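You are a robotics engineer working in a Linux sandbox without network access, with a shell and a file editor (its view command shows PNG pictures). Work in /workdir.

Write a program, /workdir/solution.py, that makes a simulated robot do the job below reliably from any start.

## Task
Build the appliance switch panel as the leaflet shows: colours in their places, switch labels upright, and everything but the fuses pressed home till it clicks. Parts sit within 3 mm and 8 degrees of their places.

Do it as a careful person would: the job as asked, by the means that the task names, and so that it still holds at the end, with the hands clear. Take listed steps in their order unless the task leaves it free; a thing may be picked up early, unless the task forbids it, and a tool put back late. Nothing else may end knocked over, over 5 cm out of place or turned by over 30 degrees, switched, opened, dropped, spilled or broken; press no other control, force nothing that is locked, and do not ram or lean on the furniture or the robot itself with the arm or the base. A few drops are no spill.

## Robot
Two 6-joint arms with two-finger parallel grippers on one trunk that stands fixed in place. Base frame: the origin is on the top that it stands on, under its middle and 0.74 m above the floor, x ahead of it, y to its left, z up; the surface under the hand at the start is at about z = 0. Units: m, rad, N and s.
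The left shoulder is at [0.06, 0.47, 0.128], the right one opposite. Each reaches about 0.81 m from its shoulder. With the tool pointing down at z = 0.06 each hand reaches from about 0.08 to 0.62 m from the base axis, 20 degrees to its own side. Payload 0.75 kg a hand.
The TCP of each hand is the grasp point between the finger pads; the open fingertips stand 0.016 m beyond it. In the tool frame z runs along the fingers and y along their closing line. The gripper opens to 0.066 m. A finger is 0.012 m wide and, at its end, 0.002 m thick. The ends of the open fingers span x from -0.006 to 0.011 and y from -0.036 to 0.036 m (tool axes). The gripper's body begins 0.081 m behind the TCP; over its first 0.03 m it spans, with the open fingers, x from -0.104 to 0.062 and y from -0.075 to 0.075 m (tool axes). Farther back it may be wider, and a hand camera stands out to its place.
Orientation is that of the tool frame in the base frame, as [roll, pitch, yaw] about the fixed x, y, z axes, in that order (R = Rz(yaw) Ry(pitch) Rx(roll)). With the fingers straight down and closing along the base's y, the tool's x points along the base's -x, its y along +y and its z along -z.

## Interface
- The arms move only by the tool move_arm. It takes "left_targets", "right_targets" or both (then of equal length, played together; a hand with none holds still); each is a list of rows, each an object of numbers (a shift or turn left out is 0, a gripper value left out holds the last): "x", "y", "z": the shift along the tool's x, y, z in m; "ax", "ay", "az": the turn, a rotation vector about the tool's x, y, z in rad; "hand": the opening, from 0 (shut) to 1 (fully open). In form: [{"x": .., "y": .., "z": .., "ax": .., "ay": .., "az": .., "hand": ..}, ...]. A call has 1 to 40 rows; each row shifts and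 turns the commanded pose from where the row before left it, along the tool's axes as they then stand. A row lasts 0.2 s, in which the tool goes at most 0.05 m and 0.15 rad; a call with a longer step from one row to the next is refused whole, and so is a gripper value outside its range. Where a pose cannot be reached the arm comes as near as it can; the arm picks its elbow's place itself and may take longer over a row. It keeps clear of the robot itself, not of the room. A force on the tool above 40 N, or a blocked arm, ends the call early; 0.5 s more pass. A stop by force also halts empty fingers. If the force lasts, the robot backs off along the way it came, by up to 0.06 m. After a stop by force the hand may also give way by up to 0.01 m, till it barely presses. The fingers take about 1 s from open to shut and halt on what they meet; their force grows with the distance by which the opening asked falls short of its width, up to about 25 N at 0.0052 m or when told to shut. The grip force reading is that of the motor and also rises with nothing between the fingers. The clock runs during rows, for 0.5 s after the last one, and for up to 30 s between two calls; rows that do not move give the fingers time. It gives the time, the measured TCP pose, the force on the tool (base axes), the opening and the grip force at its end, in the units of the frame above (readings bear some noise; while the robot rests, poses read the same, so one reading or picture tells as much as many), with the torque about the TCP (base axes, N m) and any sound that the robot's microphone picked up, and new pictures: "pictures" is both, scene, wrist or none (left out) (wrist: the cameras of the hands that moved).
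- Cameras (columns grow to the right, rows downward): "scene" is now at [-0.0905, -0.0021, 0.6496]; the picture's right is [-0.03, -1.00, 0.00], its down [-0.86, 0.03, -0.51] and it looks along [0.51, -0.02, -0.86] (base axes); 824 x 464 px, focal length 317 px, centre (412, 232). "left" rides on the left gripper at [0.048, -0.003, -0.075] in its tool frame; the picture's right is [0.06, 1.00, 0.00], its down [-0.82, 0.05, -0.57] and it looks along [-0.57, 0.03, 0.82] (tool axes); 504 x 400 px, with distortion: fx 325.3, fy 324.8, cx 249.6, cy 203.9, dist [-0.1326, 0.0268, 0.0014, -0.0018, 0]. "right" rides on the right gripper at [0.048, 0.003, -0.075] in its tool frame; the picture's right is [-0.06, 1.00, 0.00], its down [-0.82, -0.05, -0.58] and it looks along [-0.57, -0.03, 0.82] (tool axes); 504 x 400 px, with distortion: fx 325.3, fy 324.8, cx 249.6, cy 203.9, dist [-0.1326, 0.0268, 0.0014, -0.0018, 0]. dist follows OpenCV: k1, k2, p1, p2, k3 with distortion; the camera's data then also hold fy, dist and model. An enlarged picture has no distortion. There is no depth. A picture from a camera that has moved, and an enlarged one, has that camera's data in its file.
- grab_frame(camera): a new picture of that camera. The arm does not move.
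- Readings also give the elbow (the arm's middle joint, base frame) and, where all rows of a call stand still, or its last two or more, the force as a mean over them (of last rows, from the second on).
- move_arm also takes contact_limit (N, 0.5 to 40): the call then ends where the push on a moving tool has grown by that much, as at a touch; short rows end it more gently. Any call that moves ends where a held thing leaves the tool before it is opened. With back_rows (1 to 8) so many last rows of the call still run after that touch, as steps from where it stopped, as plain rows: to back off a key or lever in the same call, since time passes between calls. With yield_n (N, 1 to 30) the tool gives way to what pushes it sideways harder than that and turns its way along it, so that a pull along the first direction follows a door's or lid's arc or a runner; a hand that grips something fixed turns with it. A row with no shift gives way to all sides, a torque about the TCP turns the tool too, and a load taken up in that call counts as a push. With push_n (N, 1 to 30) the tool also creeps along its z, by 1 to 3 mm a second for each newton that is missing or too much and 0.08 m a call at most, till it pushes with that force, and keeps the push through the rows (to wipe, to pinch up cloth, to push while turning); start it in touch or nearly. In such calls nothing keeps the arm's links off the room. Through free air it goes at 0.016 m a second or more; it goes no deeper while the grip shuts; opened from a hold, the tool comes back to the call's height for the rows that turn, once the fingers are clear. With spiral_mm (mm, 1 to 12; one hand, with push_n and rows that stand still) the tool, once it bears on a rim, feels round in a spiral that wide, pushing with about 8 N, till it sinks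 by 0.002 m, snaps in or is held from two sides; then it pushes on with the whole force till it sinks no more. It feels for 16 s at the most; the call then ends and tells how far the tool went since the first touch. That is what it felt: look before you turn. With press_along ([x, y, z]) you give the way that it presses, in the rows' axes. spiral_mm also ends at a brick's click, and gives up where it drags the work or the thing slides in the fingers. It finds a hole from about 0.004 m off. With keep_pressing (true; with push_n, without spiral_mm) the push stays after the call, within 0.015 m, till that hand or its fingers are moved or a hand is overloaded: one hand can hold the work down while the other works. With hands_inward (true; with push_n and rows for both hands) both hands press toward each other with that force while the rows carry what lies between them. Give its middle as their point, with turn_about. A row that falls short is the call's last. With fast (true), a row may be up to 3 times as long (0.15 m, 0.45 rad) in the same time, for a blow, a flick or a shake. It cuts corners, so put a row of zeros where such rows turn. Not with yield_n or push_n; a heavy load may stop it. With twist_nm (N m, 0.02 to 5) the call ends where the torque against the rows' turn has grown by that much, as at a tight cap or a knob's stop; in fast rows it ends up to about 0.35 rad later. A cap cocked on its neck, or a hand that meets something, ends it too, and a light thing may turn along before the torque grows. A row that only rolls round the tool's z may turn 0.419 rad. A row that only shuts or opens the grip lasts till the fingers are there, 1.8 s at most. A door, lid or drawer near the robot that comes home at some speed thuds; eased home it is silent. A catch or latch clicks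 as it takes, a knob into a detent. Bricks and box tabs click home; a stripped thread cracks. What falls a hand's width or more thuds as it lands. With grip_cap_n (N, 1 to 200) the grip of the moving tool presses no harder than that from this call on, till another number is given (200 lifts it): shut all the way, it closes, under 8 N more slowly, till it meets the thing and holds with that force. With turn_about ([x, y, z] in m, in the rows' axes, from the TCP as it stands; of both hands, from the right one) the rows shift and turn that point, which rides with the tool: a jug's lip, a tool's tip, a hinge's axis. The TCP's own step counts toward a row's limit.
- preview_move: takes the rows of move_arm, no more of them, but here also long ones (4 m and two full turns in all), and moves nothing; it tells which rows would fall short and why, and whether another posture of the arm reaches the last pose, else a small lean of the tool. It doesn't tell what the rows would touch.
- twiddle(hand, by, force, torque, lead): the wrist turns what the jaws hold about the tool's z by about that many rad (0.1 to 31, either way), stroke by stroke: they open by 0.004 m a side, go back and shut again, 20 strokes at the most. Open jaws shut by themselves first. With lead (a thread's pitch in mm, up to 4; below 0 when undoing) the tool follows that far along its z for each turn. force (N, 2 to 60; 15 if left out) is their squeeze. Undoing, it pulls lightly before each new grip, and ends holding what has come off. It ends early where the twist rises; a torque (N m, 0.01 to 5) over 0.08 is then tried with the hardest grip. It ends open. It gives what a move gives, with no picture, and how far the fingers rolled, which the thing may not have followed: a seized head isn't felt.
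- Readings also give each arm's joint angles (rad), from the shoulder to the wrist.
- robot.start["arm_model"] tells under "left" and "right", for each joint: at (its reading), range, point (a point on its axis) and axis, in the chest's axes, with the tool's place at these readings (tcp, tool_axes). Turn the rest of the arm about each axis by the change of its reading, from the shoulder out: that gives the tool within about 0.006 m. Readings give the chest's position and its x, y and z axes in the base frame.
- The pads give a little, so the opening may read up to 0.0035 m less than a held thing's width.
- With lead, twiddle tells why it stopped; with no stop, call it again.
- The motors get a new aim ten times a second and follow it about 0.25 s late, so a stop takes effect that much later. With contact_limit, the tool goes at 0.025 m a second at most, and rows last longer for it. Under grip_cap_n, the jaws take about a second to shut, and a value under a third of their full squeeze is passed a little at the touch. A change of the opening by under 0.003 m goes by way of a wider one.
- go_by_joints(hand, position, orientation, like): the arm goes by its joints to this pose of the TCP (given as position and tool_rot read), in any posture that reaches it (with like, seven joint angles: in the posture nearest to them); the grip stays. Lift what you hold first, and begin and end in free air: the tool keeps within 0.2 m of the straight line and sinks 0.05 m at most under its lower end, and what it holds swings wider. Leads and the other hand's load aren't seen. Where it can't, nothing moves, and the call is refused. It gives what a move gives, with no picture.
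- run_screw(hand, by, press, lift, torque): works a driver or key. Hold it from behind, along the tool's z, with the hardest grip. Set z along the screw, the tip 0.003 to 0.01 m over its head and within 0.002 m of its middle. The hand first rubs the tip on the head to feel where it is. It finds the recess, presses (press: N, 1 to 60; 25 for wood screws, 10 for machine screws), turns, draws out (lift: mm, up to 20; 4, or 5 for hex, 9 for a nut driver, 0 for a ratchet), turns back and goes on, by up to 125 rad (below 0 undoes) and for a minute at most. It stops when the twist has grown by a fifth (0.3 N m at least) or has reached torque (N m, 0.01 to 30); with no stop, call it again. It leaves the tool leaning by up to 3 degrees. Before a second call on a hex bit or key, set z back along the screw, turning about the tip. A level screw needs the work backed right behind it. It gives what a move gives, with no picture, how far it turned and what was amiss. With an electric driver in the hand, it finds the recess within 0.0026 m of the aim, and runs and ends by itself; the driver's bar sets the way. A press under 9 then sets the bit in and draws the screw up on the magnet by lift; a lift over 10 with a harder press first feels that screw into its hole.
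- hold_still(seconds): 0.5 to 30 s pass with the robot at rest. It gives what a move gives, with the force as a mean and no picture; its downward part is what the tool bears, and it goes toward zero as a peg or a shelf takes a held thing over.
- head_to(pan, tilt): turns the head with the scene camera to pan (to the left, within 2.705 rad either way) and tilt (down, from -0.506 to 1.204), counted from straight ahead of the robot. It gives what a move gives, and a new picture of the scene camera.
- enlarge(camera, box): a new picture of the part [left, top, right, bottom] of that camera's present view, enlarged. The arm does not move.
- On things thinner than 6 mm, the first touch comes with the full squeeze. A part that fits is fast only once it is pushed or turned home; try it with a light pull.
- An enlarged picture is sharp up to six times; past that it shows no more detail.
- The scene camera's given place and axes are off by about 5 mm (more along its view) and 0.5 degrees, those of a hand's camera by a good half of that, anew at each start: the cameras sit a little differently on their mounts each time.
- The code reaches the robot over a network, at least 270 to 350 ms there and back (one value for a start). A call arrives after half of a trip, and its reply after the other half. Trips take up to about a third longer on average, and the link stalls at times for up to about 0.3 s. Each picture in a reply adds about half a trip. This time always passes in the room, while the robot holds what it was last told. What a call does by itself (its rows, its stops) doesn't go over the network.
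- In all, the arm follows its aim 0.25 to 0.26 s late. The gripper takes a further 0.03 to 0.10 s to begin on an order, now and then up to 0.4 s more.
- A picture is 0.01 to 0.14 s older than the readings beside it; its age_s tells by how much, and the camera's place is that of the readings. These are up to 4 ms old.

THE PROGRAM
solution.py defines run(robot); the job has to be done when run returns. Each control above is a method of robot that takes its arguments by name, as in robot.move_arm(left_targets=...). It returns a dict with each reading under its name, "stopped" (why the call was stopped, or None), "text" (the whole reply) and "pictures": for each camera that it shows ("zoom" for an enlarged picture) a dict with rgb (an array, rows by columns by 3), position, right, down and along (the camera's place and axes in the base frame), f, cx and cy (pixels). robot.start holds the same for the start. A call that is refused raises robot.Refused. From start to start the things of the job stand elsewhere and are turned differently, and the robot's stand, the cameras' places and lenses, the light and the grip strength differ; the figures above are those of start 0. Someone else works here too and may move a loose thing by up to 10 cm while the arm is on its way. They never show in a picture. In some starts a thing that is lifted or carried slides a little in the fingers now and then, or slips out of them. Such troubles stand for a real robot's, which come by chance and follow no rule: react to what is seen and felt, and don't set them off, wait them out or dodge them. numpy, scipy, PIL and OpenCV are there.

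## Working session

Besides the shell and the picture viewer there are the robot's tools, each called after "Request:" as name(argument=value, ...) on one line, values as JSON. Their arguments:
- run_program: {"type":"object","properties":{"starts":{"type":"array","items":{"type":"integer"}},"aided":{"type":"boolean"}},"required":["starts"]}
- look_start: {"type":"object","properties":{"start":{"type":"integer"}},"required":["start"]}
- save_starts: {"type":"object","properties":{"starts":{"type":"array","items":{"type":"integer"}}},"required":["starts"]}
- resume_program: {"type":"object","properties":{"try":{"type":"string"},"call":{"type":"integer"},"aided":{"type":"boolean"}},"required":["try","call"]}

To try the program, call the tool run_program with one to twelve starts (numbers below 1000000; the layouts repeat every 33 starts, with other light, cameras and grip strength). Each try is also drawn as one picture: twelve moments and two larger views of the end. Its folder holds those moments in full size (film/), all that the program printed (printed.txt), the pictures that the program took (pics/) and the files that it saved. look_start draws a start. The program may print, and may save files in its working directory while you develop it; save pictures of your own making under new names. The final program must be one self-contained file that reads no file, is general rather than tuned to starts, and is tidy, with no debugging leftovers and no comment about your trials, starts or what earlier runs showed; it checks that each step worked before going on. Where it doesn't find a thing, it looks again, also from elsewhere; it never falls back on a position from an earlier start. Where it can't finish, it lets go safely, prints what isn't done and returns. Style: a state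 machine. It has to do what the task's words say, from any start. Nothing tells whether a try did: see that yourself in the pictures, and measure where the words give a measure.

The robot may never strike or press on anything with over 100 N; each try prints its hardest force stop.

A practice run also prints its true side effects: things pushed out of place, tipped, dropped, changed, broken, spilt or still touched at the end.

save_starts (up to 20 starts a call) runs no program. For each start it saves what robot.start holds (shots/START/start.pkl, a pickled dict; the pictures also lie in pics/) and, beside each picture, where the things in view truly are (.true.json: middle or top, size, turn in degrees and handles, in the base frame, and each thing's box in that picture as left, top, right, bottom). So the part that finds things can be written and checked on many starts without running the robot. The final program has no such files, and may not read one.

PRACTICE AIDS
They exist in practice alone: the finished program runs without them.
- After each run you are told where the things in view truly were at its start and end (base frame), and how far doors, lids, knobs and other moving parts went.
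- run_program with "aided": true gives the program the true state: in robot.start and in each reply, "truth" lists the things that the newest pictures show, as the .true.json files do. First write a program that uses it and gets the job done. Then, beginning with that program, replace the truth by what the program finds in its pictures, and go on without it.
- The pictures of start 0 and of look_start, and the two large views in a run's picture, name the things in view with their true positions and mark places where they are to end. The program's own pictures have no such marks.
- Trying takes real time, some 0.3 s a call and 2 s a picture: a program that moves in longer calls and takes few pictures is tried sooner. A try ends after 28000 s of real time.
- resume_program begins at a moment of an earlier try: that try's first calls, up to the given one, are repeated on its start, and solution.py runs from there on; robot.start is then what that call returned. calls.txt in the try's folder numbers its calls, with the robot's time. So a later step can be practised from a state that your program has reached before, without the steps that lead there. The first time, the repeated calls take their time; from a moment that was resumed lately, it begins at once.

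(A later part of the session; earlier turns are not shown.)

View /workdir/dev/m.png

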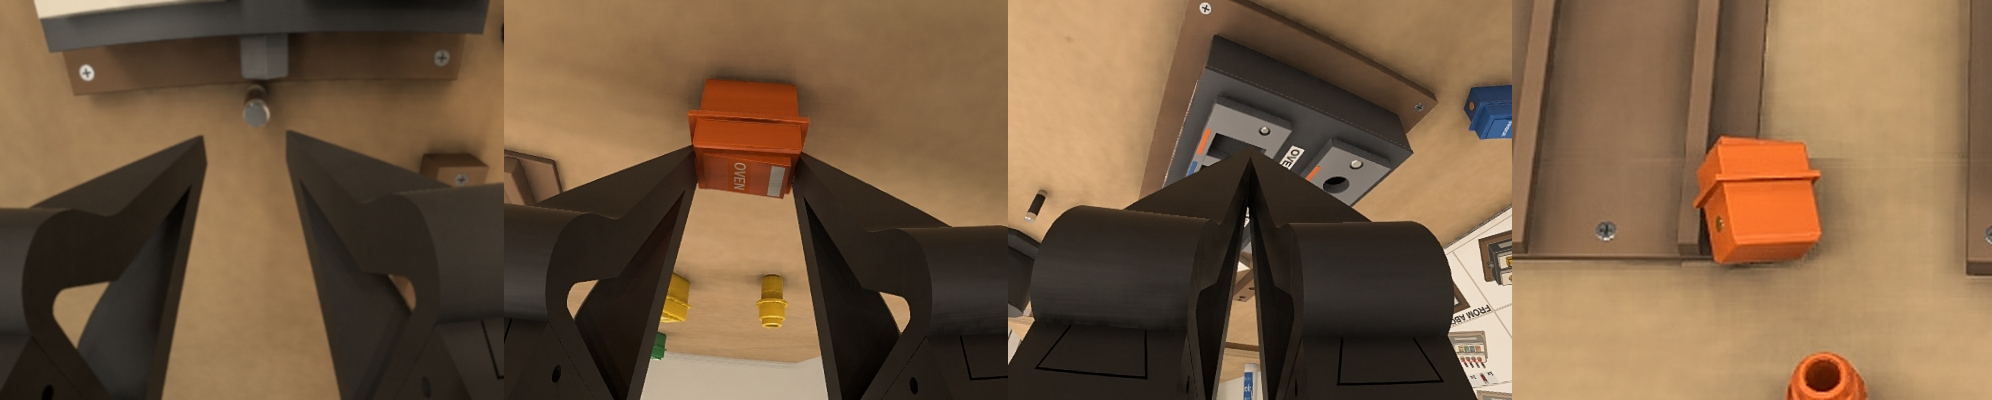

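```bash
cd /workdir; ls; wc -l src/*.py; cat dev/ly.py
```

```text
dev
pics
runs
shots
solution.py
src
src_028
src_031
src_034
src_035
start0
    80 src/a_geom.py
    45 src/b_kin.py
   399 src/c_vision.py
   158 src/d_parts.py
   100 src/e_kinds.py
   192 src/f_finder.py
   343 src/g_robot.py
   263 src/h_station.py
   195 src/i_plan.py
   601 src/j_job.py
  2376 total
exec(open('/workdir/dev/fr.py').read().split("if __name__")[0])
for k in (SWITCH,BARREL,FUSE,CAP): print(k.name,[(round(lean(r)/DEG,1),(carry(r,k.centre)*1e3).round(1).tolist()) for r in rest_poses(k,True)])
run='035_start71'; S,v,wanted=setup(run,3); e=pickle.load(open(f'/workdir/runs/{run}/events.pkl','rb'))[3]
KINDS={k.name:k for k in YOKES+COVERS+[SWITCH,BARREL,FUSE,CAP]}
known=[Part(KINDS[n],c,f) for n,c,f in e['known']]
for a,s in zip(S.arms,SIDES): a.side=s
for rep in range(2):
    t=time.process_time(); F=S.finder(v,S.arms[0].limbs()+S.arms[1].limbs()); S.parts=F.find(known,wanted,S.upset); print(time.process_time()-t,[k.name for k in S.upset])
    new=[p for p in S.parts if p not in known]
    for p in new: print(p.kind.name,p.colour,p.score,p.middle(),lean(p.frame)/DEG,p.frame[:3,:3].round(2).tolist())
sheet([overlay(v,[(p.kind.shape,p.frame)],5,True) for p in new])
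Pl=Planner(S); steps=sum(leaflet_stages(),[])
def show(part,step):
    t=time.process_time(); m=Pl.plan(part,step)
    if not m: return 'none'
    T=m.frame@m.grip.tool; G=m.goal@m.grip.tool
    return '%s %s %.0f>%.0f c%.1f %.0fs'%(m.arm.side[0],'slot' if m.step else 'bench',math.acos(-T[2,2])/DEG*np.sign(T[2,0]),math.acos(-G[2,2])/DEG*np.sign(G[2,0]),m.cost,time.process_time()-t)
print(show(new[0],steps[2]))
for kind,step,r in ((SWITCH,steps[2],2),(SWITCH,steps[2],3),(BARREL,steps[6],2),(FUSE,steps[12],2),(CAP,steps[-1],2)):
    out=[]
    for yaw in (0,90,180,270):
        part=Part(kind,step.colour,flat_pose(.42,-.3,0,yaw*DEG)@rest_poses(kind,True)[r]); S.parts=[part]; out.append(show(part,step))
    print(kind.name,out)
```

```bash
cd /workdir; cat src/f_finder.py
```

```text
# ---------------------------------------------------------------- finding loose parts in a picture

TINTS = {"table": (0, 0), "plain": (-0.19, 0.28), "blue": (-0.61, 0.73), "green": (-0.85, -0.27),
         "yellow": (0.0, -1.0), "orange": (0.58, -0.58), "red": (0.9, 0.07), "brown": (0.19, -0.1)}
TINT = {name: index for index, name in enumerate(TINTS)}
BENCH = np.array([(-0.03, -0.70), (0.76, 0.58)])
GOOD = 0.6
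ASKEW = 3 * DEG


def on_bench(points):
    return ((points[..., :2] > BENCH[0]) & (points[..., :2] < BENCH[1])).all(-1)


def lying(kind, side):
    """The pose in which a part rests on this side of it, with its middle over the origin."""
    rots = [turn(np.cross(EZ, side) * angle) for angle in np.arange(75, 105.1, 0.5) * DEG]
    lows = [((kind.corners - kind.centre) @ rot[2]).min() for rot in rots]
    rot = rots[np.argmax(lows)]
    return pose(-rot @ kind.centre - EZ * max(lows), rot)


def rest_poses(kind, upset):
    """The ways in which a part may rest; one that has been upset may lean on something, or lie on a side."""
    poses = [np.eye(4)] + [pose(EZ * RACK_TOP * MM)] * (kind in YOKES)
    if upset:
        poses.append(pose(EZ * 2 * MM, turn(EY * 1.1 * ASKEW)))
        poses += [lying(kind, side) for side in (() if kind.long else (EX, EY) if kind.period else (EX,))]
    return poses


class Finder:
    """Finds parts in one view by their colour against the table's, and by their edges."""

    def __init__(self, view, fixtures, hiding=()):
        self.view, self.blockers = view, [(shape, frame, 1 * MM) for shape, frame in hiding]
        width, height = view.size
        grid = np.mgrid[0:height + 8:8, 0:width + 8:8][::-1].transpose(1, 2, 0)
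        bench = on_bench(view.on_level(grid.reshape(-1, 2), 0.0)).reshape(grid.shape[:2])
        self.hidden = view.outline(hiding, 2)
        self.free = bench.repeat(8, 0).repeat(8, 1)[:height, :width] & ~view.outline(fixtures, 3) & ~grown(self.hidden, 1)
        logs = np.log(view.soft + 6)
        sample = logs[::3, ::3][self.free[::3, ::3]] if self.free[::3, ::3].sum() > 300 else logs.reshape(-1, 3)
        self.light = logs[..., 1] - np.median(sample[:, 1])
        self.chroma = logs[..., ::2] - logs[..., 1:2] - np.median(sample[:, ::2] - sample[:, 1:2], axis=0)
        self.tint = np.argmin([((self.chroma - np.float32(tint)) ** 2).sum(2) for tint in TINTS.values()], axis=0)
        self.tint[(self.tint == TINT["table"]) & (self.light < -1.1)] = TINT["plain"]
        self.tint[(self.tint == TINT["brown"]) & (self.light > -0.15)] = TINT["table"]

    def shows(self, pixels, point):
        """Which of these pixels look as far as the point without meeting anything known."""
        eye, shown = self.view.eye, ~self.hidden[pixels[:, 1], pixels[:, 0]]
        if not shown.all():
            ends = eye + self.view.rays(pixels[~shown]) * norm(point - eye)
            shown[~shown] = ~np.any([shape.hides(carry(inverse(frame), eye), carry(inverse(frame), ends), margin)
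                                     for shape, frame, margin in self.blockers], axis=0)
        return shown

    def visible(self, part):
        """The share of a part that this view should show."""
        points = carry(part.frame, part.kind.corners)
        pixels = self.view.project(points)
        inside = self.view.inside(pixels) & ((points - self.view.eye) @ self.view.frame[:3, 2] > 0.02)
        return self.shows(pixels[inside].astype(int), part.middle()).sum() / len(points)

    def fuse_colour(self, frame):
        axis = carry(frame, np.outer(np.linspace(10, 27, 18) * MM, EZ))
        sight = unit(self.view.eye - axis[0])
        facing = unit(sight - frame[:3, 2] * (sight @ frame[:3, 2]))
        side = np.cross(frame[:3, 2], facing)
        pixels = self.view.project(np.vstack([axis + (4.5 * facing + k * side) * MM for k in (-2, 0, 2)]))
        spots = np.round(pixels[self.view.inside(pixels)]).astype(int)
        u, v = spots[self.shows(spots, axis[9])].T
        if len(u) < 9 or norm(pixels[17] - pixels[0]) < 7 or sight @ facing < math.sin(16 * DEG):
            return None
        darker = self.light[v, u] <= np.percentile(self.light[v, u], 60)
        red = np.median(self.chroma[v, u, 0][darker])
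        return "red" if red > 0.45 else "brown" if red > 0.12 else "black" if red < 0.07 else None

    def judge(self, kind, colour, fit, view, window):
        """A part for this fit, scored by its edges and by how well its colour fills its outline."""
        inside = view.outline([(kind.shape, fit.frame)])
        core, halo = grown(inside, -1), grown(inside, 4) & ~grown(inside, 2) & self.free[window]
        core[core] = self.shows(np.argwhere(core)[:, ::-1] + (window[1].start, window[0].start), carry(fit.frame, kind.centre))
        if core.sum() < 12 or fit.count < 12:
            return Part(kind, colour, fit.frame)
        match, light = self.tint[window] == TINT.get(colour, TINT["plain"]), self.light[window]
        if kind is FUSE:
            match = (self.tint[window] == TINT["plain"]) & (light > -0.5)
        elif kind is CAP:
            match = match & (light < -0.2)
        elif kind.long:
            match = match & ((light > 0.15) == (kind in COVERS))
        wanted = 0.15 if kind is FUSE else 0.45 if kind.long else 0.7
        fill, spill = min(match[core].mean() / wanted, 1), match[halo].sum() / (halo.sum() + 10)
        colour = self.fuse_colour(fit.frame) if kind is FUSE else colour
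        return Part(kind, colour, fit.frame, fit.share * fill * (1 - 0.7 * spill))

    def fit(self, kind, colour, starts, reach, lift=1 * MM, tip=0.3 * DEG):
        """The best part near these frames; reach, lift and tip tell how far off they may be."""
        if lean(starts[0]) > ASKEW:
            lift, tip = 4 * MM, 6 * DEG
        middle = carry(starts[0], kind.centre)
        scale = self.view.scale(middle)
        view, window = self.view.crop(self.view.project(middle)[0], (norm(kind.size) * 0.7 + reach) * scale + 12)
        tried = sorted(((*slide(view, kind.shape, start, self.blockers, max(reach * scale, 4)), start)
                        for start in starts), key=lambda t: -t[0])
        parts = []
        for _, slid, start in tried[:3]:
            middle = carry(start, kind.centre)
            frame = shifted(start, view.on_level(view.project(carry(slid, kind.centre)), middle[2])[0] - middle)
            fit = refine([view], kind.shape, frame, belief((0.02, 0.02, lift), (tip, tip, 10 * DEG)), None, self.blockers)
            parts.append(self.judge(kind, colour, fit, view, window))
        return max(parts, key=lambda part: part.score)

    def claim(self, part):
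        self.free &= ~self.view.outline([(part.kind.shape, part.frame)], 3)

    def blobs(self):
        """Patches that aren't table and aren't accounted for, the largest first: area, tint and pixels."""
        found = []
        for name in list(TINTS)[1:]:
            mask = grown(grown((self.tint == TINT[name]) & self.free, -1), 1)
            count, labels, stats, middles = cv2.connectedComponentsWithStats(mask.astype(np.uint8))
            for k in range(1, count):
                left, top, width, height, size = stats[k]
                area = size / self.view.scale(self.view.on_level(middles[k], 0.02)[0]) ** 2 / MM ** 2
                if area > 25:
                    rows, columns = np.nonzero(labels[top:top + height, left:left + width] == k)
                    found.append((area, name, np.column_stack([columns + left, rows + top])))
        return sorted(found, key=lambda blob: -blob[0])

    def clutter(self):
        """Blocks that stand for the larger blobs which no part explains."""
        blocks = []
        for area, tint, pixels in self.blobs():
            if area > 250 and tint != "brown":
                height = min(1.1 * math.sqrt(area), 70)
                middle, size, yaw = cv2.minAreaRect(np.float32(self.view.on_level(pixels, height / 2 * MM)[:, :2] / MM))
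                if min(size) > 9:
                    blocks.append((block_shape(size, 0, height), flat_pose(*np.array(middle) * MM, 0, yaw * DEG)))
        return blocks

    def anyhow(self, kind, colour, pixels, reach, upset):
        """The best part that rests, in whatever way, where these pixels show it."""
        parts = []
        for rest in rest_poses(kind, upset):
            spots = self.view.on_level(pixels, carry(rest, kind.centre)[2])
            x, y, _ = spots.mean(0)
            yaws = kind.turns(5 * DEG if kind.long else 15 * DEG) if lean(rest) < 1 else np.arange(0, 360, 10) * DEG
            starts = [flat_pose(x, y, 0, yaw) @ rest for yaw in yaws]
            parts.append(self.fit(kind, colour, starts, reach + np.ptp(spots, axis=0).max() / 4))
        return max(parts, key=lambda part: part.score - 0.05 * (lean(part.frame) > ASKEW))

    def explain(self, area, tint, pixels, wanted, upset):
        """The best of the wanted parts for a blob."""
        if tint in CIRCUITS:
            options = [(SWITCH, tint), (BARREL, tint)] if area > 150 else []
        else:
            options = [(FUSE, None)] if area < 1200 else []
            options += [(CAP, "black")] if 100 < area < 3000 and tint == "plain" else []
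            options += [(kind, "grey" if kind in YOKES else "white") for kind in YOKES + COVERS
                        if 1500 < area < 25000 and tint == "plain"]
        parts = [self.anyhow(kind, colour, pixels, (16 if kind is FUSE else 6) * MM, kind in upset) for kind, colour in options
                 if any(count > 0 and k in kind.alike() and colour in (c, None) for (k, c), count in wanted.items())]
        return max(parts, key=lambda part: part.score, default=None)

    def find(self, known, wanted, upset):
        """The known parts that are still there or out of view, and those of the wanted that are new.

        The kind of a part that is gone from its place joins those that may have been upset."""
        parts = []
        for part in known:
            visible = self.visible(part)
            seen = self.fit(part.kind, part.colour, [part.frame], 8 * MM) if visible > 0.3 else None
            if seen and seen.score > GOOD - 0.1 and visible > 0.7:
                part.frame, part.colour = seen.frame, part.colour or seen.colour
            elif visible > 0.7:
                upset.add(part.kind)
                continue
            parts.append(part)
            self.claim(part)
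        wanted = wanted - Counter((part.kind, part.colour) for part in parts)
        for _ in range(2):
            for area, tint, pixels in self.blobs():
                if self.free[pixels[:, 1], pixels[:, 0]].mean() > 0.9:
                    part = self.explain(area, tint, pixels, wanted, upset)
                    if part and part.score > GOOD and all(norm(part.middle() - p.middle()) > 9 * MM for p in parts):
                        parts.append(part)
                        wanted[part.kind, part.colour] -= 1
                        self.claim(part)
        return parts
```

```bash
cd /workdir; cat src/h_station.py; cat dev/fr.py
```

```text
# ---------------------------------------------------------------- looking and moving about

CLEAR = 0.155
ARM_NOISE = np.linalg.inv(belief(0.6 * MM, 0.15 * DEG))
LENS_NOISE = np.linalg.inv(belief(0.2 * MM, 0.15 * DEG))
JOINT_LOW = np.array([-2.9, -1.6, 0.56, -1.3, 0.25, -2.85])
JOINT_HIGH = np.array([2.9, 1.15, 2.9, 1.3, 2.05, 2.85])


def joints_for(arm, tool):
    """The joints for a tool frame, if they keep well within their ranges."""
    joints = solve_joints(arm.shoulder, tool)
    return joints if joints is not None and ((joints > JOINT_LOW) & (joints < JOINT_HIGH)).all() else None


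def viewpoint(arm, target, yaw, tilt, distance, angle=25 * DEG):
    """The tool frame that shows the target from that far, at this angle off the fingers' direction."""
    rot = tool_rot(yaw, tilt)
    return pose(target - rot @ (arm.mount[:3, 3] + distance * np.array([-math.sin(angle), 0, math.cos(angle)])), rot)


def raised(arm, tool, height):
    """The tool frame lifted to this height, and drawn toward the shoulder where the arm is too short for that."""
    out = shifted(tool, EZ * max(height - tool[2, 3], 0))
    inward = unit((arm.shoulder - tool[:3, 3]) * (1, 1, 0))
    while norm(out[:3, 3] - HAND * out[:3, 2] - arm.shoulder) > 0.597:
        out = shifted(out, 3 * MM * inward)
    return out


def ascent(arm, tool, berth):
    """The stops on the way up from a tool frame; higher up, the tool keeps this berth from the arm's own turret."""
    out = (tool[:3, 3] - arm.shoulder) * (1, 1, 0)
    if norm(out) < berth:
        low = raised(arm, tool, 0.062)
        wide = raised(arm, shifted(low, unit(out) * berth - out), 0.09)
        return [tool, low, wide, raised(arm, wide, CLEAR)]
    rise, top = raised(arm, tool, min(tool[2, 3] + 0.05, CLEAR)), raised(arm, tool, CLEAR)
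    return [tool, rise, top] if norm((top - rise)[:2, 3]) > 5 * MM else [tool, top]


def pixel_reach(view, frame, trust):
    """How far in the picture a frame this well known may lie from where it is expected."""
    spread = np.linalg.inv(trust)[:3, :3]
    side = view.frame[:3, :2]
    return 3 * math.sqrt(np.trace(side.T @ spread @ side) / 2) * view.focal[0] / norm(frame[:3, 3] - view.eye)


def clearance(points, things, limit=30 * MM):
    """How far each point, in an array of any shape, lies from the table and the things."""
    flat = points.reshape(-1, 3)
    out = np.minimum(flat[:, 2] + 5 * MM, limit)
    for shape, frame in things:
        radius = np.linalg.norm(np.vstack(shape.corners), axis=1).max() + limit
        near = np.flatnonzero((np.abs(flat[:, 0] - frame[0, 3]) < radius) & (np.abs(flat[:, 1] - frame[1, 3]) < radius))
        out[near] = np.minimum(out[near], shape.distance(carry(inverse(frame), flat[near]), limit))
    return out.reshape(points.shape[:-1])


def hand_room(tools, opening, things, lifts=(0,)):
    """For each tool frame, lifted by each of the lifts, the least clearance of the fingers and of the body."""
    tools = np.array(tools).reshape(-1, 4, 4)
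    rooms = []
    for points in hand_points(opening):
        placed = points @ tools[:, :3, :3].transpose(0, 2, 1) + tools[:, None, :3, 3]
        rooms.append(np.min([clearance(placed + EZ * lift, things).min(1) for lift in lifts], axis=0))
    return rooms


def spot_shape(view, shape, starts, height):
    """Looks for a fixed thing that stands level at this height, near any of the starts."""
    tried = sorted((slide(view, shape, start, (), 24) for start in starts), key=lambda t: -t[0])
    fits = []
    for _, frame in tried[:6]:
        x, y, z = view.on_level(view.project(frame[:3, 3]), height)[0]
        fits.append(search([view], shape, flat_pose(x, y, z, heading(frame)), belief((0.02, 0.02, 0.003), (0.004, 0.01, 0.1)),
                           8, rolls=np.arange(-3, 4, 3) * DEG, keep=1))
    return max(fits, key=lambda fit: fit.share)


class Station:
    """Both arms, the cameras, the panel as far as it is built and what lies round it."""

    def __init__(self, robot):
        self.link = Link(robot)
        self.calibration = Calibration()
        self.arms = [Arm(self.link, self.calibration, side) for side in SIDES]
        self.panel = housing_shape()
        self.fixtures, self.parts, self.clutter, self.ghosts, self.upset = {}, [], [], [], set()
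        self.overview = None

    def housing(self):
        return self.calibration.housing()

    def fixed_things(self):
        return [(self.panel, self.housing()), *MAST, *self.arms[0].foot(), *self.arms[1].foot()]

    def obstacles(self, without=None):
        return (self.fixed_things() + list(self.fixtures.values()) + self.clutter
                + [(part.kind.shape, part.frame) for part in self.parts if part is not without])

    # moving

    def route(self, arm, goal, pace=0.04, berth=0.0):
        """Up, across and down to the goal."""
        stops = ascent(arm, arm.tool(), berth) + ascent(arm, goal, berth)[::-1]
        frames = []
        for start, end in zip(stops, stops[1:]):
            if norm(gap(start, end)) > 1 * MM:
                frames += arm.glide(start, end, pace, around=min(start[2, 3], end[2, 3]) > CLEAR - 1 * MM)
        return frames or [goal]

    def travel(self, arm, goal, pace=0.04, berth=0.0, **options):
        for other in self.arms:
            if other is not arm:
                self.park(other)
        arm.rebase()
        return arm.follow(self.route(arm, goal, pace, berth), **options)

    def park(self, arm):
        yaw = math.copysign(35 * DEG, arm.shoulder[1])
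        spot = pose(arm.shoulder + np.array([0.27 * math.cos(yaw), 0.27 * math.sin(yaw), 0.09]), tool_rot(yaw))
        for _ in range(3):
            arm.rebase()
            if norm(gap(arm.tool(), spot)[:3]) > 0.04:
                arm.follow(self.route(arm, spot, 0.05))

    # calibrating

    def scene_view(self, picture):
        return View(picture, self.calibration.scene(camera_frame(picture)))

    def zoom(self, box):
        return self.link.call("enlarge", camera="scene", box=[float(edge) for edge in box])["pictures"]["zoom"]

    def find_housing(self, tilt):
        """Finds the housing with the scene camera, and learns from it how that camera sits."""
        cal = self.calibration
        self.overview = self.link.call("head_to", pan=0.0, tilt=tilt)["pictures"]["scene"]
        view = self.scene_view(self.overview)
        starts = [flat_pose(x, y, DECK * MM, yaw * DEG) for x in (0.2, 0.28, 0.36, 0.44)
                  for y in np.arange(-0.24, 0.25, 0.08) for yaw in (-5, 0, 5)]
        rough = spot_shape(view, self.panel, starts, DECK * MM)
        if rough.share < 0.5:
            return False
        cal.state[36:38] = rough.frame[:2, 3]
        middle = view.project(rough.frame[:3, 3])[0]
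        picture = self.zoom(np.r_[middle - view.size / 7, middle + view.size / 7])
        view, given = self.scene_view(picture), camera_frame(picture)
        frame, slopes, trust = cal.expect(
            lambda state: view.frame @ inverse(cal.scene(given, state)) @ cal.housing(state), LENS_NOISE)
        fit = search([view], self.panel, rough.frame, trust, 16)
        if fit.share > 0.6:
            cal.learn(frame, slopes, fit, LENS_NOISE)
        return fit.share > 0.6

    def find_fixtures(self):
        """Finds the leaflet and the fuse rack, which the hands must keep clear of."""
        view, (x, y, _) = self.scene_view(self.overview), self.housing()[:3, 3]
        for name, shape, xs, ys, yaws in (
                ("leaflet", leaflet_shape(), (0.15, 0.25, 0.35, 0.45), np.arange(-0.3, 0.31, 0.1), (-6, -3, 0, 3, 6)),
                ("fuse rack", fuse_rack_shape(), (0.02, 0.1, 0.18), (-0.3, -0.23), (0,))):
            fit = spot_shape(view, shape, [flat_pose(x + a, y + b, 0, c * DEG) for a, b, c in product(xs, ys, yaws)], 0.0)
            if fit.share > 0.5:
                self.fixtures[name] = (shape, flat_pose(*fit.frame[:2, 3], 0, heading(fit.frame)))

    def see_fingers(self, arm, view):
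        """Learns from the fingertips in a view how the camera sits on the hand."""
        cal = self.calibration
        frame, slopes, trust = cal.expect(lambda state: view.frame @ inverse(cal.mount(arm, state)), LENS_NOISE)
        reach, shape = pixel_reach(view, frame, trust), finger_shape(arm.opening())
        fit = search([view], shape, frame, trust, max(reach, 6), depths=np.arange(-14, 15, 2) * MM if reach > 12 else (0,))
        if fit.share > 0.6:
            cal.learn(frame, slopes, fit, LENS_NOISE)
        return fit.share > 0.6

    def see_panel(self, arm, view, hiding=()):
        """Finds the panel in a hand's view and learns from it; returns its frame as the arm now reckons, or None."""
        cal, joints = self.calibration, arm.joints()
        frame, slopes, trust = cal.expect(lambda state: view.frame @ inverse(
            cal.tool(arm, joints, state) @ cal.mount(arm, state)) @ cal.housing(state), ARM_NOISE)
        reach = pixel_reach(view, frame, trust)
        blockers, wide = [(*thing, 1 * MM) for thing in (arm.jaws(), *hiding)], reach > 16
        fit = search([view], self.panel, frame, trust / 4, max(reach, 8), blockers, keep=3 if wide else 1,
                     rolls=np.arange(-4, 5, 2) * DEG if wide else (0,), depths=(-12 * MM, 0, 12 * MM) if wide else (0,))
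        if fit.share < 0.55:
            return None
        seen = inverse(view.frame) @ fit.frame
        cal.learn(frame, slopes, fit, ARM_NOISE)
        view.frame = arm.tool() @ cal.mount(arm)
        return view.frame @ seen

    def calibrate(self, arm):
        """Shows the hand's camera its fingers and the housing; tells whether it saw enough of both."""
        sign = -math.copysign(1, arm.shoulder[1])
        bare = pose(arm.shoulder + (0.27, 0, 0.02), tool_rot(0, -10 * DEG))
        fingers = sum(self.see_fingers(arm, self.travel(arm, bare, hand=opening, still=4, picture=True))
                      for opening in (0.055, 0.036, 0.016))
        panels = 0
        for yaw, tilt, distance in ((60, 10, 0.24), (90, 25, 0.19), (135, 10, 0.2), (90, -5, 0.2), (20, 5, 0.2),
                                    (-20, -5, 0.2), (60, 30, 0.2), (90, 10, 0.17)):
            goal = raised(arm, viewpoint(arm, self.housing()[:3, 3], sign * yaw * DEG, tilt * DEG, distance), 0.11)
            if hand_room(goal, OPEN, self.obstacles())[1][0] > 25 * MM:
                panels += self.see_panel(arm, self.travel(arm, goal, hand=OPEN, still=1, picture=True)) is not None
        return fingers >= 2 and panels >= 3

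    # surveying

    def bench_view(self):
        """The bench as the scene camera shows it, put together from enlarged pieces."""
        plain = self.scene_view(self.overview)
        width, height = plain.size
        rows = plain.project([(BENCH[1, 0], 0, 0.04), (BENCH[0, 0] + 0.02, 0, 0)])[:, 1]
        tall = min(max(np.ptp(rows) / 2, height / 3 + 1), height / 2)
        wide, zoom = tall * width / height, height / tall
        top = np.clip(rows.mean() - tall, 0, height - 2 * tall)
        whole = dict(self.overview, f=self.overview["f"] * zoom, cx=self.overview["cx"] * zoom,
                     cy=(self.overview["cy"] - top) * zoom, rgb=np.zeros((2 * height, round(width * zoom), 3), np.uint8))
        for upper, left in product((top, top + tall), np.linspace(0, width - wide, 3)):
            piece = self.zoom((left, upper, left + wide, upper + tall))
            scale = whole["f"] / piece["f"]
            place = [(scale, 0, whole["cx"] - 0.5 - scale * (piece["cx"] - 0.5)),
                     (0, scale, whole["cy"] - 0.5 - scale * (piece["cy"] - 0.5))]
            size = whole["rgb"].shape[1::-1]
            covered = cv2.warpAffine(np.ones((height, width), np.uint8), np.array(place), size, flags=cv2.INTER_NEAREST)
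            pasted = cv2.warpAffine(np.ascontiguousarray(piece["rgb"]), np.array(place), size, borderMode=cv2.BORDER_REPLICATE)
            whole["rgb"][covered > 0] = pasted[covered > 0]
        return self.scene_view(whole)

    def finder(self, view, hiding):
        bare = [thing for name, thing in self.fixtures.items() if name == "leaflet" or not self.upset]
        finder = Finder(view, bare, self.fixed_things() + hiding)
        for ghost in self.ghosts:
            finder.claim(ghost)
        return finder

    def forget(self, part):
        """Drops a part that isn't where it seemed to be, and passes over that spot for a while."""
        self.parts.remove(part)
        self.ghosts.append(part)
        self.upset.add(part.kind)

    def survey(self, wanted):
        """Looks over the bench with both arms out of the way."""
        for arm in self.arms:
            self.park(arm)
        finder = self.finder(self.bench_view(), self.arms[0].limbs() + self.arms[1].limbs())
        self.parts = finder.find(self.parts, wanted, self.upset)
        racked = [part.middle() for part in self.parts if part.kind in YOKES and part.middle()[2] > RACK_TOP * MM]
        if racked and "yoke rack" not in self.fixtures:
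            self.fixtures["yoke rack"] = (yoke_rack_shape(), flat_pose(*np.mean(racked, axis=0)[:2]))
        finder.free &= ~finder.view.outline(self.fixtures.values(), 3)
        self.clutter = finder.clutter()

    def hand_survey(self, arm, view, spot, wanted):
        """Looks over the bench round a spot with a hand's camera."""
        finder = self.finder(view, [arm.jaws()])
        far = [part for part in self.parts if norm(part.middle() - spot) > 0.1]
        finder.free &= view.outline([(block_shape(220, 0, 45), pose(spot))])
        for part in far:
            finder.claim(part)
        near = [part for part in self.parts if part not in far]
        self.parts = far + finder.find(near, wanted - Counter((part.kind, part.colour) for part in far), self.upset)
exec(open('/workdir/dev/vt.py').read())
import time,multiprocessing as mp
cv2.setNumThreads(1)
class FakeArm:
    def __init__(s,sy,q): s.shoulder=np.array([.06,.47*sy,.128]); s.q=q
    def joints(s): return s.q
    foot=Arm.foot; limbs=Arm.limbs
def setup(run,k=0):
    e=pickle.load(open(f'/workdir/runs/{run}/events.pkl','rb'))[k]; name,meta,frame=e['view']
    v=View(dict(meta,rgb=np.array(Image.open(f'/workdir/runs/{run}/p{name}.jpg'))),frame)
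    S=Station.__new__(Station); S.calibration=Calibration(); S.calibration.state=e['cal']; S.arms=[FakeArm(1,e['joints'][0]),FakeArm(-1,e['joints'][1])]
    shapes={'leaflet':leaflet_shape,'fuse rack':fuse_rack_shape,'yoke rack':yoke_rack_shape}
    S.fixtures={k:(shapes[k](),f) for k,f in e['fixtures'].items()}; steps=sum(leaflet_stages(),[]); built=[s for s in steps if str(s) in e['built']]
    S.panel=panel_shape(built); S.parts=[]; S.clutter=[]; S.ghosts=[]; S.upset=set()
    return S,v,Counter((s.kind,s.colour) for s in steps if s not in built)
def one(run):
    S,v,wanted=setup(run); t=time.process_time(); F=S.finder(v,S.arms[0].limbs()+S.arms[1].limbs()); parts=F.find([],wanted,set()); have=Counter((p.kind,p.colour) for p in parts)
    H=S.housing()[:2,3]
    return '%s H%s %.0fs miss %s extra %s weak %s left %s'%(run,(H*1e3).round().astype(int),time.process_time()-t,[c+' '+k.name for (k,c) in (wanted-have).elements()],[str(c)+' '+k.name for (k,c) in (have-wanted).elements()],
      ['%s %s %.2f %s'%(p.colour,p.kind.name,p.score,(p.middle()[:2]*1e3).round().astype(int)) for p in parts if p.score<.7],
      ['%d%s%s'%(a,n[0],(v.on_level(px.mean(0),.02)[0][:2]*1e3).round().astype(int)) for a,n,px in F.blobs() if a<12000][:5] if wanted-have else '')
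if __name__=='__main__' and sys.argv[0].endswith('fr.py'):
    runs=[p.split('/')[3] for a in sys.argv[1:] for p in sorted(glob.glob(f'/workdir/runs/{a}*/events.pkl'))]
    for r in mp.Pool().imap(one,runs): print(r)
```

```bash
cd /workdir; cat src/j_job.py | head -330
```

```text
# ---------------------------------------------------------------- the job

MOST_TRIES = 12
MOST_ENTRIES = 4
MOST_PRESSES = 3
MOST_TROUBLES = 6
PROUD = 1.3 * MM


def slot_miss(kind, slot, frame):
    """How far a part's worst corner lies beside its place in the slot, and how far above it its ends lie."""
    local = inverse(slot) @ frame
    ends = np.outer((-0.45, 0.45), (EY if kind.long else EX) * kind.size) * bool(kind.period)
    off = carry(local, ends) - ends
    return np.linalg.norm(off[:, :2], axis=1).max(), off[:, 2].max()


def untried(centre, rims):
    """The place nearest to the centre that is clear of those where a part has met a rim."""
    grid = centre + np.array(list(product(np.arange(-2, 2.1, 0.2), repeat=2))) * MM
    near = np.linalg.norm(grid[:, None] - np.array(rims), axis=2) < 0.55 * MM
    return grid[np.argmin(np.linalg.norm(grid - centre, axis=1) + near.sum(1) * MM)]


def gripped(tool, frame, grip):
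    """A part's frame in the tool's once the fingers have shut on it and squared it up between them."""
    held, planned = inverse(tool) @ frame, inverse(grip.tool)
    miss = gap(planned, held)
    return nudged(planned, miss * (1, 0, 1, 0, 1, 0))


def grip_play(tool, shift, swing):
    """The belief in a held part that may have slid by so many mm between the pads and swung by so many degrees."""
    return belief(np.array([shift, 1, shift]) * MM, np.array([1, swing, 1.5]) * DEG, tool[:3, :3])


class Job:
    """The state machine: each state is a method that returns the next state."""

    def __init__(self, robot):
        self.station = Station(robot)
        self.link, self.planner = self.station.link, Planner(self.station)
        self.stages, self.built, self.tries = leaflet_stages(), [], Counter()
        self.searched = 0
        self.move = self.held = self.likeness = self.panel = self.slot = self.remedy = None
        self.entries = self.presses = self.snaps = self.pops = self.doubts = self.troubles = 0
        self.mends, self.jarred, self.origin, self.sure = Counter(), set(), (0, 0), False

    def run(self):
        state = self.calibrate
        while state:
            try:
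                state = state()
            except Exception as error:
                print("Trouble in the state %s: %r" % (state.__name__, error))
                self.troubles += 1
                state = self.recover if self.troubles < MOST_TROUBLES else self.finish if state != self.finish else None

    def pending(self):
        return [step for stage in self.stages for step in stage if step not in self.built]

    def wanted(self):
        return Counter((step.kind, step.colour) for step in self.pending())

    def missing(self):
        return self.wanted() - Counter((part.kind, part.colour) for part in self.station.parts)

    def home(self):
        return self.panel @ self.slot

    def snapped(self):
        """Whether a catch has taken since the part in hand came to its slot."""
        return self.link.heard["snap"] > self.snaps

    def due(self):
        """How many catches should hold in what is built so far."""
        return sum(step.kind is not FUSE for step in self.built) - self.doubts

    def clicked(self):
        """Whether the catch of the part in hand holds, and all the others too."""
        return self.link.catches() > self.due()

    # finding out what to do

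    def calibrate(self):
        station = self.station
        for arm in station.arms:
            station.park(arm)
        if not any(station.find_housing(tilt) for tilt in (1.05, 0.95, 1.15)):
            print("The housing is nowhere to be seen.")
            return self.finish
        station.find_fixtures()
        for arm in station.arms:
            if not (station.calibrate(arm) or station.calibrate(arm)):
                print("The %s hand's camera shows too little to work by." % arm.side)
                return self.finish
        station.find_fixtures()
        return self.survey

    def survey(self):
        if not self.pending():
            return self.finish
        self.station.survey(self.wanted())
        return self.search if self.missing() and not self.searched else self.plan

    def search(self):
        """Looks with the hands' cameras where the scene camera can't see, and failing that everywhere."""
        station = self.station
        x, y, _ = station.housing()[:3, 3]
        spots = [(x + 0.11, y + 0.05), (x + 0.11, y - 0.05)]
        if self.searched:
            station.upset.update(kind for kind, _ in self.missing())
            spots += list(product(np.arange(0.08, 0.7, 0.14), np.arange(-0.6, 0.55, 0.16)))
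        self.searched += 1
        for spot in np.column_stack([spots, np.zeros(len(spots))]):
            way = self.planner.lookout(spot) if self.missing() else None
            if way:
                view = station.travel(*way, hand=OPEN, still=1, picture=True)
                station.hand_survey(way[0], view, spot, self.wanted())
        return self.plan

    def candidates(self, step):
        """The parts that may be this step's; a fuse of a colour that nothing asks for has been misread."""
        return [part for part in self.station.parts if part.kind is step.kind
                and (part.colour == step.colour or part.kind is FUSE and not self.wanted()[FUSE, part.colour])]

    def plan(self):
        """Picks the next move; with none to be had, it first doubts what was found and then what was passed over."""
        station = self.station
        stage = next(steps for steps in ([step for step in stage if step not in self.built] for stage in self.stages) if steps)
        for step in sorted((step for step in stage if self.tries[step] < MOST_TRIES), key=lambda step: self.tries[step]):
            moves = [move for move in (self.planner.plan(part, step) for part in self.candidates(step)) if move]
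            if moves:
                self.tries[step] += 1
                self.move = min(moves, key=lambda move: move.cost + 9 * (move.part.colour != step.colour))
                return self.approach
        if self.searched < 2:
            for part in {part for step in stage for part in self.candidates(step)}:
                station.forget(part)
        else:
            station.ghosts = []
        return self.search if self.searched < 3 else self.finish

    # taking a part

    def approach(self):
        """Hovers over the part, twice, and sees where it really stands."""
        station, move = self.station, self.move
        arm, part = move.arm, move.part
        top = carry(move.frame, part.kind.corners)[:, 2].max()
        over = top - carry(move.frame @ move.grip.tool, TIP)[2]
        if not arm.can_follow(station.route(arm, move.frame @ move.grip.tool)):
            self.planner.refuse(arm, move.frame @ move.grip.tool)
            return self.plan
        for first, rise, reach in ((True, over + 30 * MM, 18 * MM), (False, over + 7 * MM, 4 * MM)):
            tool = move.frame @ move.grip.tool
            goal = raised(arm, shifted(tool, -tool[:3, 2] * (1, 1, 0) * 0.03 * first), tool[2, 3] + rise)
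            options = dict(hand=move.opening, still=1, picture=True)
            view = station.travel(arm, goal, **options) if first else arm.go(goal, 0.015, **options)
            seen = self.recognise(view, reach)
            if seen.score < GOOD - 0.25 or arm.short:
                self.planner.refuse(arm, tool, 2.0)
                if first:
                    station.forget(part)
                return self.withdraw
            moved, move.frame = gap(move.frame, seen.frame), seen.frame
            other = seen.colour not in (part.colour, None) or seen.kind is not part.kind
            if norm(moved[:3]) > 8 * MM or norm(moved[3:]) > 20 * DEG or other:
                part.kind, part.frame, part.colour = seen.kind, seen.frame, seen.colour or part.colour
                return self.plan
        return self.grasp

    def recognise(self, view, reach):
        """What the hand sees in the place of its part; that may be one of a like kind, be turned round or have fallen."""
        move, part = self.move, self.move.part
        others = [(other.kind.shape, other.frame) for other in self.station.parts if other is not part]
        finder = self.station.finder(view, [move.arm.jaws(), *others])
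        ways = product(part.kind.alike(), (0, math.pi) if part.kind.period > math.pi else (0,))
        fits = [(finder.fit(kind, part.colour, [move.frame @ flat_pose(0, 0, 0, yaw)], reach, 3 * MM, 0.7 * DEG),
                 0.03 * (kind is part.kind and not yaw)) for kind, yaw in ways]
        seen = max(fits, key=lambda fit: fit[0].score + fit[1])[0]
        if seen.score < GOOD or lean(move.frame) > ASKEW:
            other = finder.anyhow(part.kind, part.colour, view.project(carry(move.frame, part.kind.centre)), 25 * MM, True)
            seen = other if other.score > max(seen.score + 0.05, GOOD) else seen
        return seen

    def grasp(self):
        move = self.move
        arm, tool = move.arm, move.frame @ move.grip.tool
        arm.go(shifted(tool, EZ * 0.5 * MM), 0.008, free=False)
        for count in range(5):
            miss = carry(tool, TIP) - arm.tip()
            worst = max(norm(miss[:2]), abs(miss[2]))
            if worst < (1.4 + 0.4 * count) * MM or worst > 7 * MM or arm.short or count == 4:
                break
            arm.creep(arm.tip(), miss * (1, 1, abs(miss[2]) > 1.4 * MM), free=False)
        if worst > 3.2 * MM or arm.short:
            self.planner.refuse(arm, tool, 3.0)
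            return self.withdraw
        arm.settle()
        held = gripped(arm.tool(), move.frame, move.grip)
        view = arm.send([], hand=0, still=1, picture=True)
        if not -3.5 * MM < arm.opening() - move.grip.width < 2 * MM:
            self.planner.refuse(arm, tool, 1.0)
            return self.withdraw
        self.learn_held(view, held)
        arm.go(raised(arm, arm.tool(), tool[2, 3] + 25 * MM), 0.01)
        self.entries = 0
        return self.withdraw if arm.opening() < 4 * MM else self.bring if move.step else self.set_down

    def learn_held(self, view, held):
        """Sees how the part sits in the shut fingers, and keeps its likeness to tell later whether it has slid."""
        arm, shape = self.move.arm, self.move.part.kind.shape
        tool, blockers = arm.tool(), [(*arm.jaws(), 0.8 * MM)]
        fit = refine([view], shape, tool @ held, belief(0.8 * MM, np.array([0.7, 1, 1]) * DEG, tool[:3, :3]), None, blockers)
        wide = search([view], shape, tool @ held, grip_play(tool, 2, 3), 10, blockers)
        fit = wide if wide.share > fit.share + 0.1 else fit
        self.held = inverse(tool) @ fit.frame if fit.share > 0.5 else held
        self.likeness = likeness(view, shape, tool @ self.held, blockers)

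    def see_held(self, view):
        """Tells whether the part is still in the fingers; its pose there changes only where the view clearly asks for it."""
        arm = self.move.arm
        if arm.opening() < 4 * MM:
            return False
        tool = arm.tool()
        guess = tool @ self.held
        blockers = [(*arm.jaws(), 0.8 * MM), (self.station.panel, self.station.housing(), -0.5 * MM)]
        best = refine([view], self.likeness, guess, belief(0.2 * MM, 0.2 * DEG), None, blockers, (2, 1.5))
        pivots = [tool @ pose(TIP * 0.8, turn(EY * angle * DEG)) @ pose(-TIP * 0.8) @ self.held for angle in range(-30, 31, 5)]
        for enough, play, swing, reach, starts, depths in ((0.88, 2, 3, 10, None, (0,)),
                                                           (0.7, 8, 20, 40, pivots, (-4 * MM, 0, 4 * MM, 8 * MM))):
            if best.share < enough:
                fit = search([view], self.likeness, guess, grip_play(tool, play, swing), reach, blockers,
                             depths=depths, starts=starts, keep=len(depths))
                if fit.share > max(best.share + 0.07, 0.5):
                    best, self.held = fit, inverse(tool) @ fit.frame
        self.sure = best.share > 0.5
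        return True

    def withdraw(self):
        """Opens the hand where it is and takes it straight up."""
        arm = self.move.arm
        if arm.opening() < self.move.grip.width + 5 * MM:
            arm.send([], hand=min(self.move.grip.width + 8 * MM, OPEN), still=1)
        arm.go(raised(arm, arm.tool(), arm.tool()[2, 3] + 40 * MM), 0.012, free=False)
        self.searched = 0
        return self.audit

    def put_aside(self):
        """Gives up this grip: finds a spot on the bench from which to take the part anew."""
        move = self.move
        self.planner.refuse(move.arm, move.goal @ move.grip.tool, 2.0)
        move.goal, move.step = self.planner.aside(move, self.held), None
        if move.goal is None:
            move.goal = move.frame
        return self.set_down

    def set_down(self):
        """Stands the part on the bench, for another grip or the other hand."""
        station, move = self.station, self.move
        arm, kind = move.arm, move.part.kind
        for count, rise in enumerate((25 * MM, 10 * MM)):
            tool = shifted(move.goal, EZ * rise) @ inverse(self.held)
            if not self.can_take(tool):
                tool = pose(shifted(move.goal, EZ * rise)[:3, 3] - (move.goal @ move.grip.tool)[:3, :3] @ self.held[:3, 3],
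                            (move.goal @ move.grip.tool)[:3, :3])
            options = dict(still=1, picture=True)
            view = arm.go(tool, 0.008, **options) if count else station.travel(arm, tool, 0.03, kind.berth, **options)
            if not self.see_held(view):
                return self.withdraw
        for _ in range(10):
            points = carry(arm.tool() @ self.held, kind.corners)
            height = points[:, 2].mean() - carry(move.goal, kind.corners)[:, 2].mean()
            before = arm.tip()[2]
            arm.creep(arm.tip(), -EZ * np.clip(height + 1.5 * MM, 2 * MM, 5 * MM), free=False, still=2)
            sunk = before - arm.tip()[2]
            if arm.short or arm.support() > 9 or height - sunk < -1 * MM or height < 2 * MM and sunk < 0.7 * MM:
                break
        move.part.frame = shifted(move.goal, ((arm.tool() @ self.held)[:3, 3] - move.goal[:3, 3]) * (1, 1, 0))
        return self.withdraw

    def can_take(self, tool):
        """Whether the arm can hold the part at this tool frame without touching anything."""
        arm = self.move.arm
        fingers, body = hand_room(tool, arm.opening(), self.station.obstacles(self.move.part))
        return joints_for(arm, tool) is not None and fingers[0] > 0 and body[0] > 4 * MM

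    # putting it in

    def see_slot(self, view, frame):
        """Sees the panel past the part, which is at this frame."""
        panel = self.station.see_panel(self.move.arm, view, [(self.move.part.kind.shape, frame)])
        self.panel = self.station.housing() if panel is None else panel

    def measure(self, view):
        """Sees the held part and the panel; tells whether the part is still in the fingers."""
        if not self.see_held(view):
            return False
        self.see_slot(view, self.move.arm.tool() @ self.held)
        return True

    def over_slot(self, rise):
        """The tool frame that holds the part this far above home."""
        return shifted(self.home(), EZ * rise) @ inverse(self.held)

    def offset(self):
        """The step from home to where the readings put the held part."""
        return gap(self.home(), self.move.arm.tool() @ self.held)

    def bring(self):
        station, move = self.station, self.move
        self.panel = station.housing()
        self.slot = inverse(self.panel) @ shifted(move.goal, -EZ * OVER_HOME)
        kind = move.part.kind
        for _ in range(2):
            if not self.can_take(self.over_slot(kind.loose)):
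                break
            view = station.travel(move.arm, self.over_slot(kind.entry + 22 * MM), 0.03, kind.berth, still=1, picture=True)
            if not self.measure(view):
                return self.withdraw
            if self.sure and norm(self.offset()[:2]) < 25 * MM:
                return self.align
        return self.put_aside

    def align(self):
        """Holds the part square over its slot, till a look shows that it has stayed put in the fingers."""
        arm, kind = self.move.arm, self.move.part.kind
        arm.rebase()
        for rise in (10, 8, 7):
```

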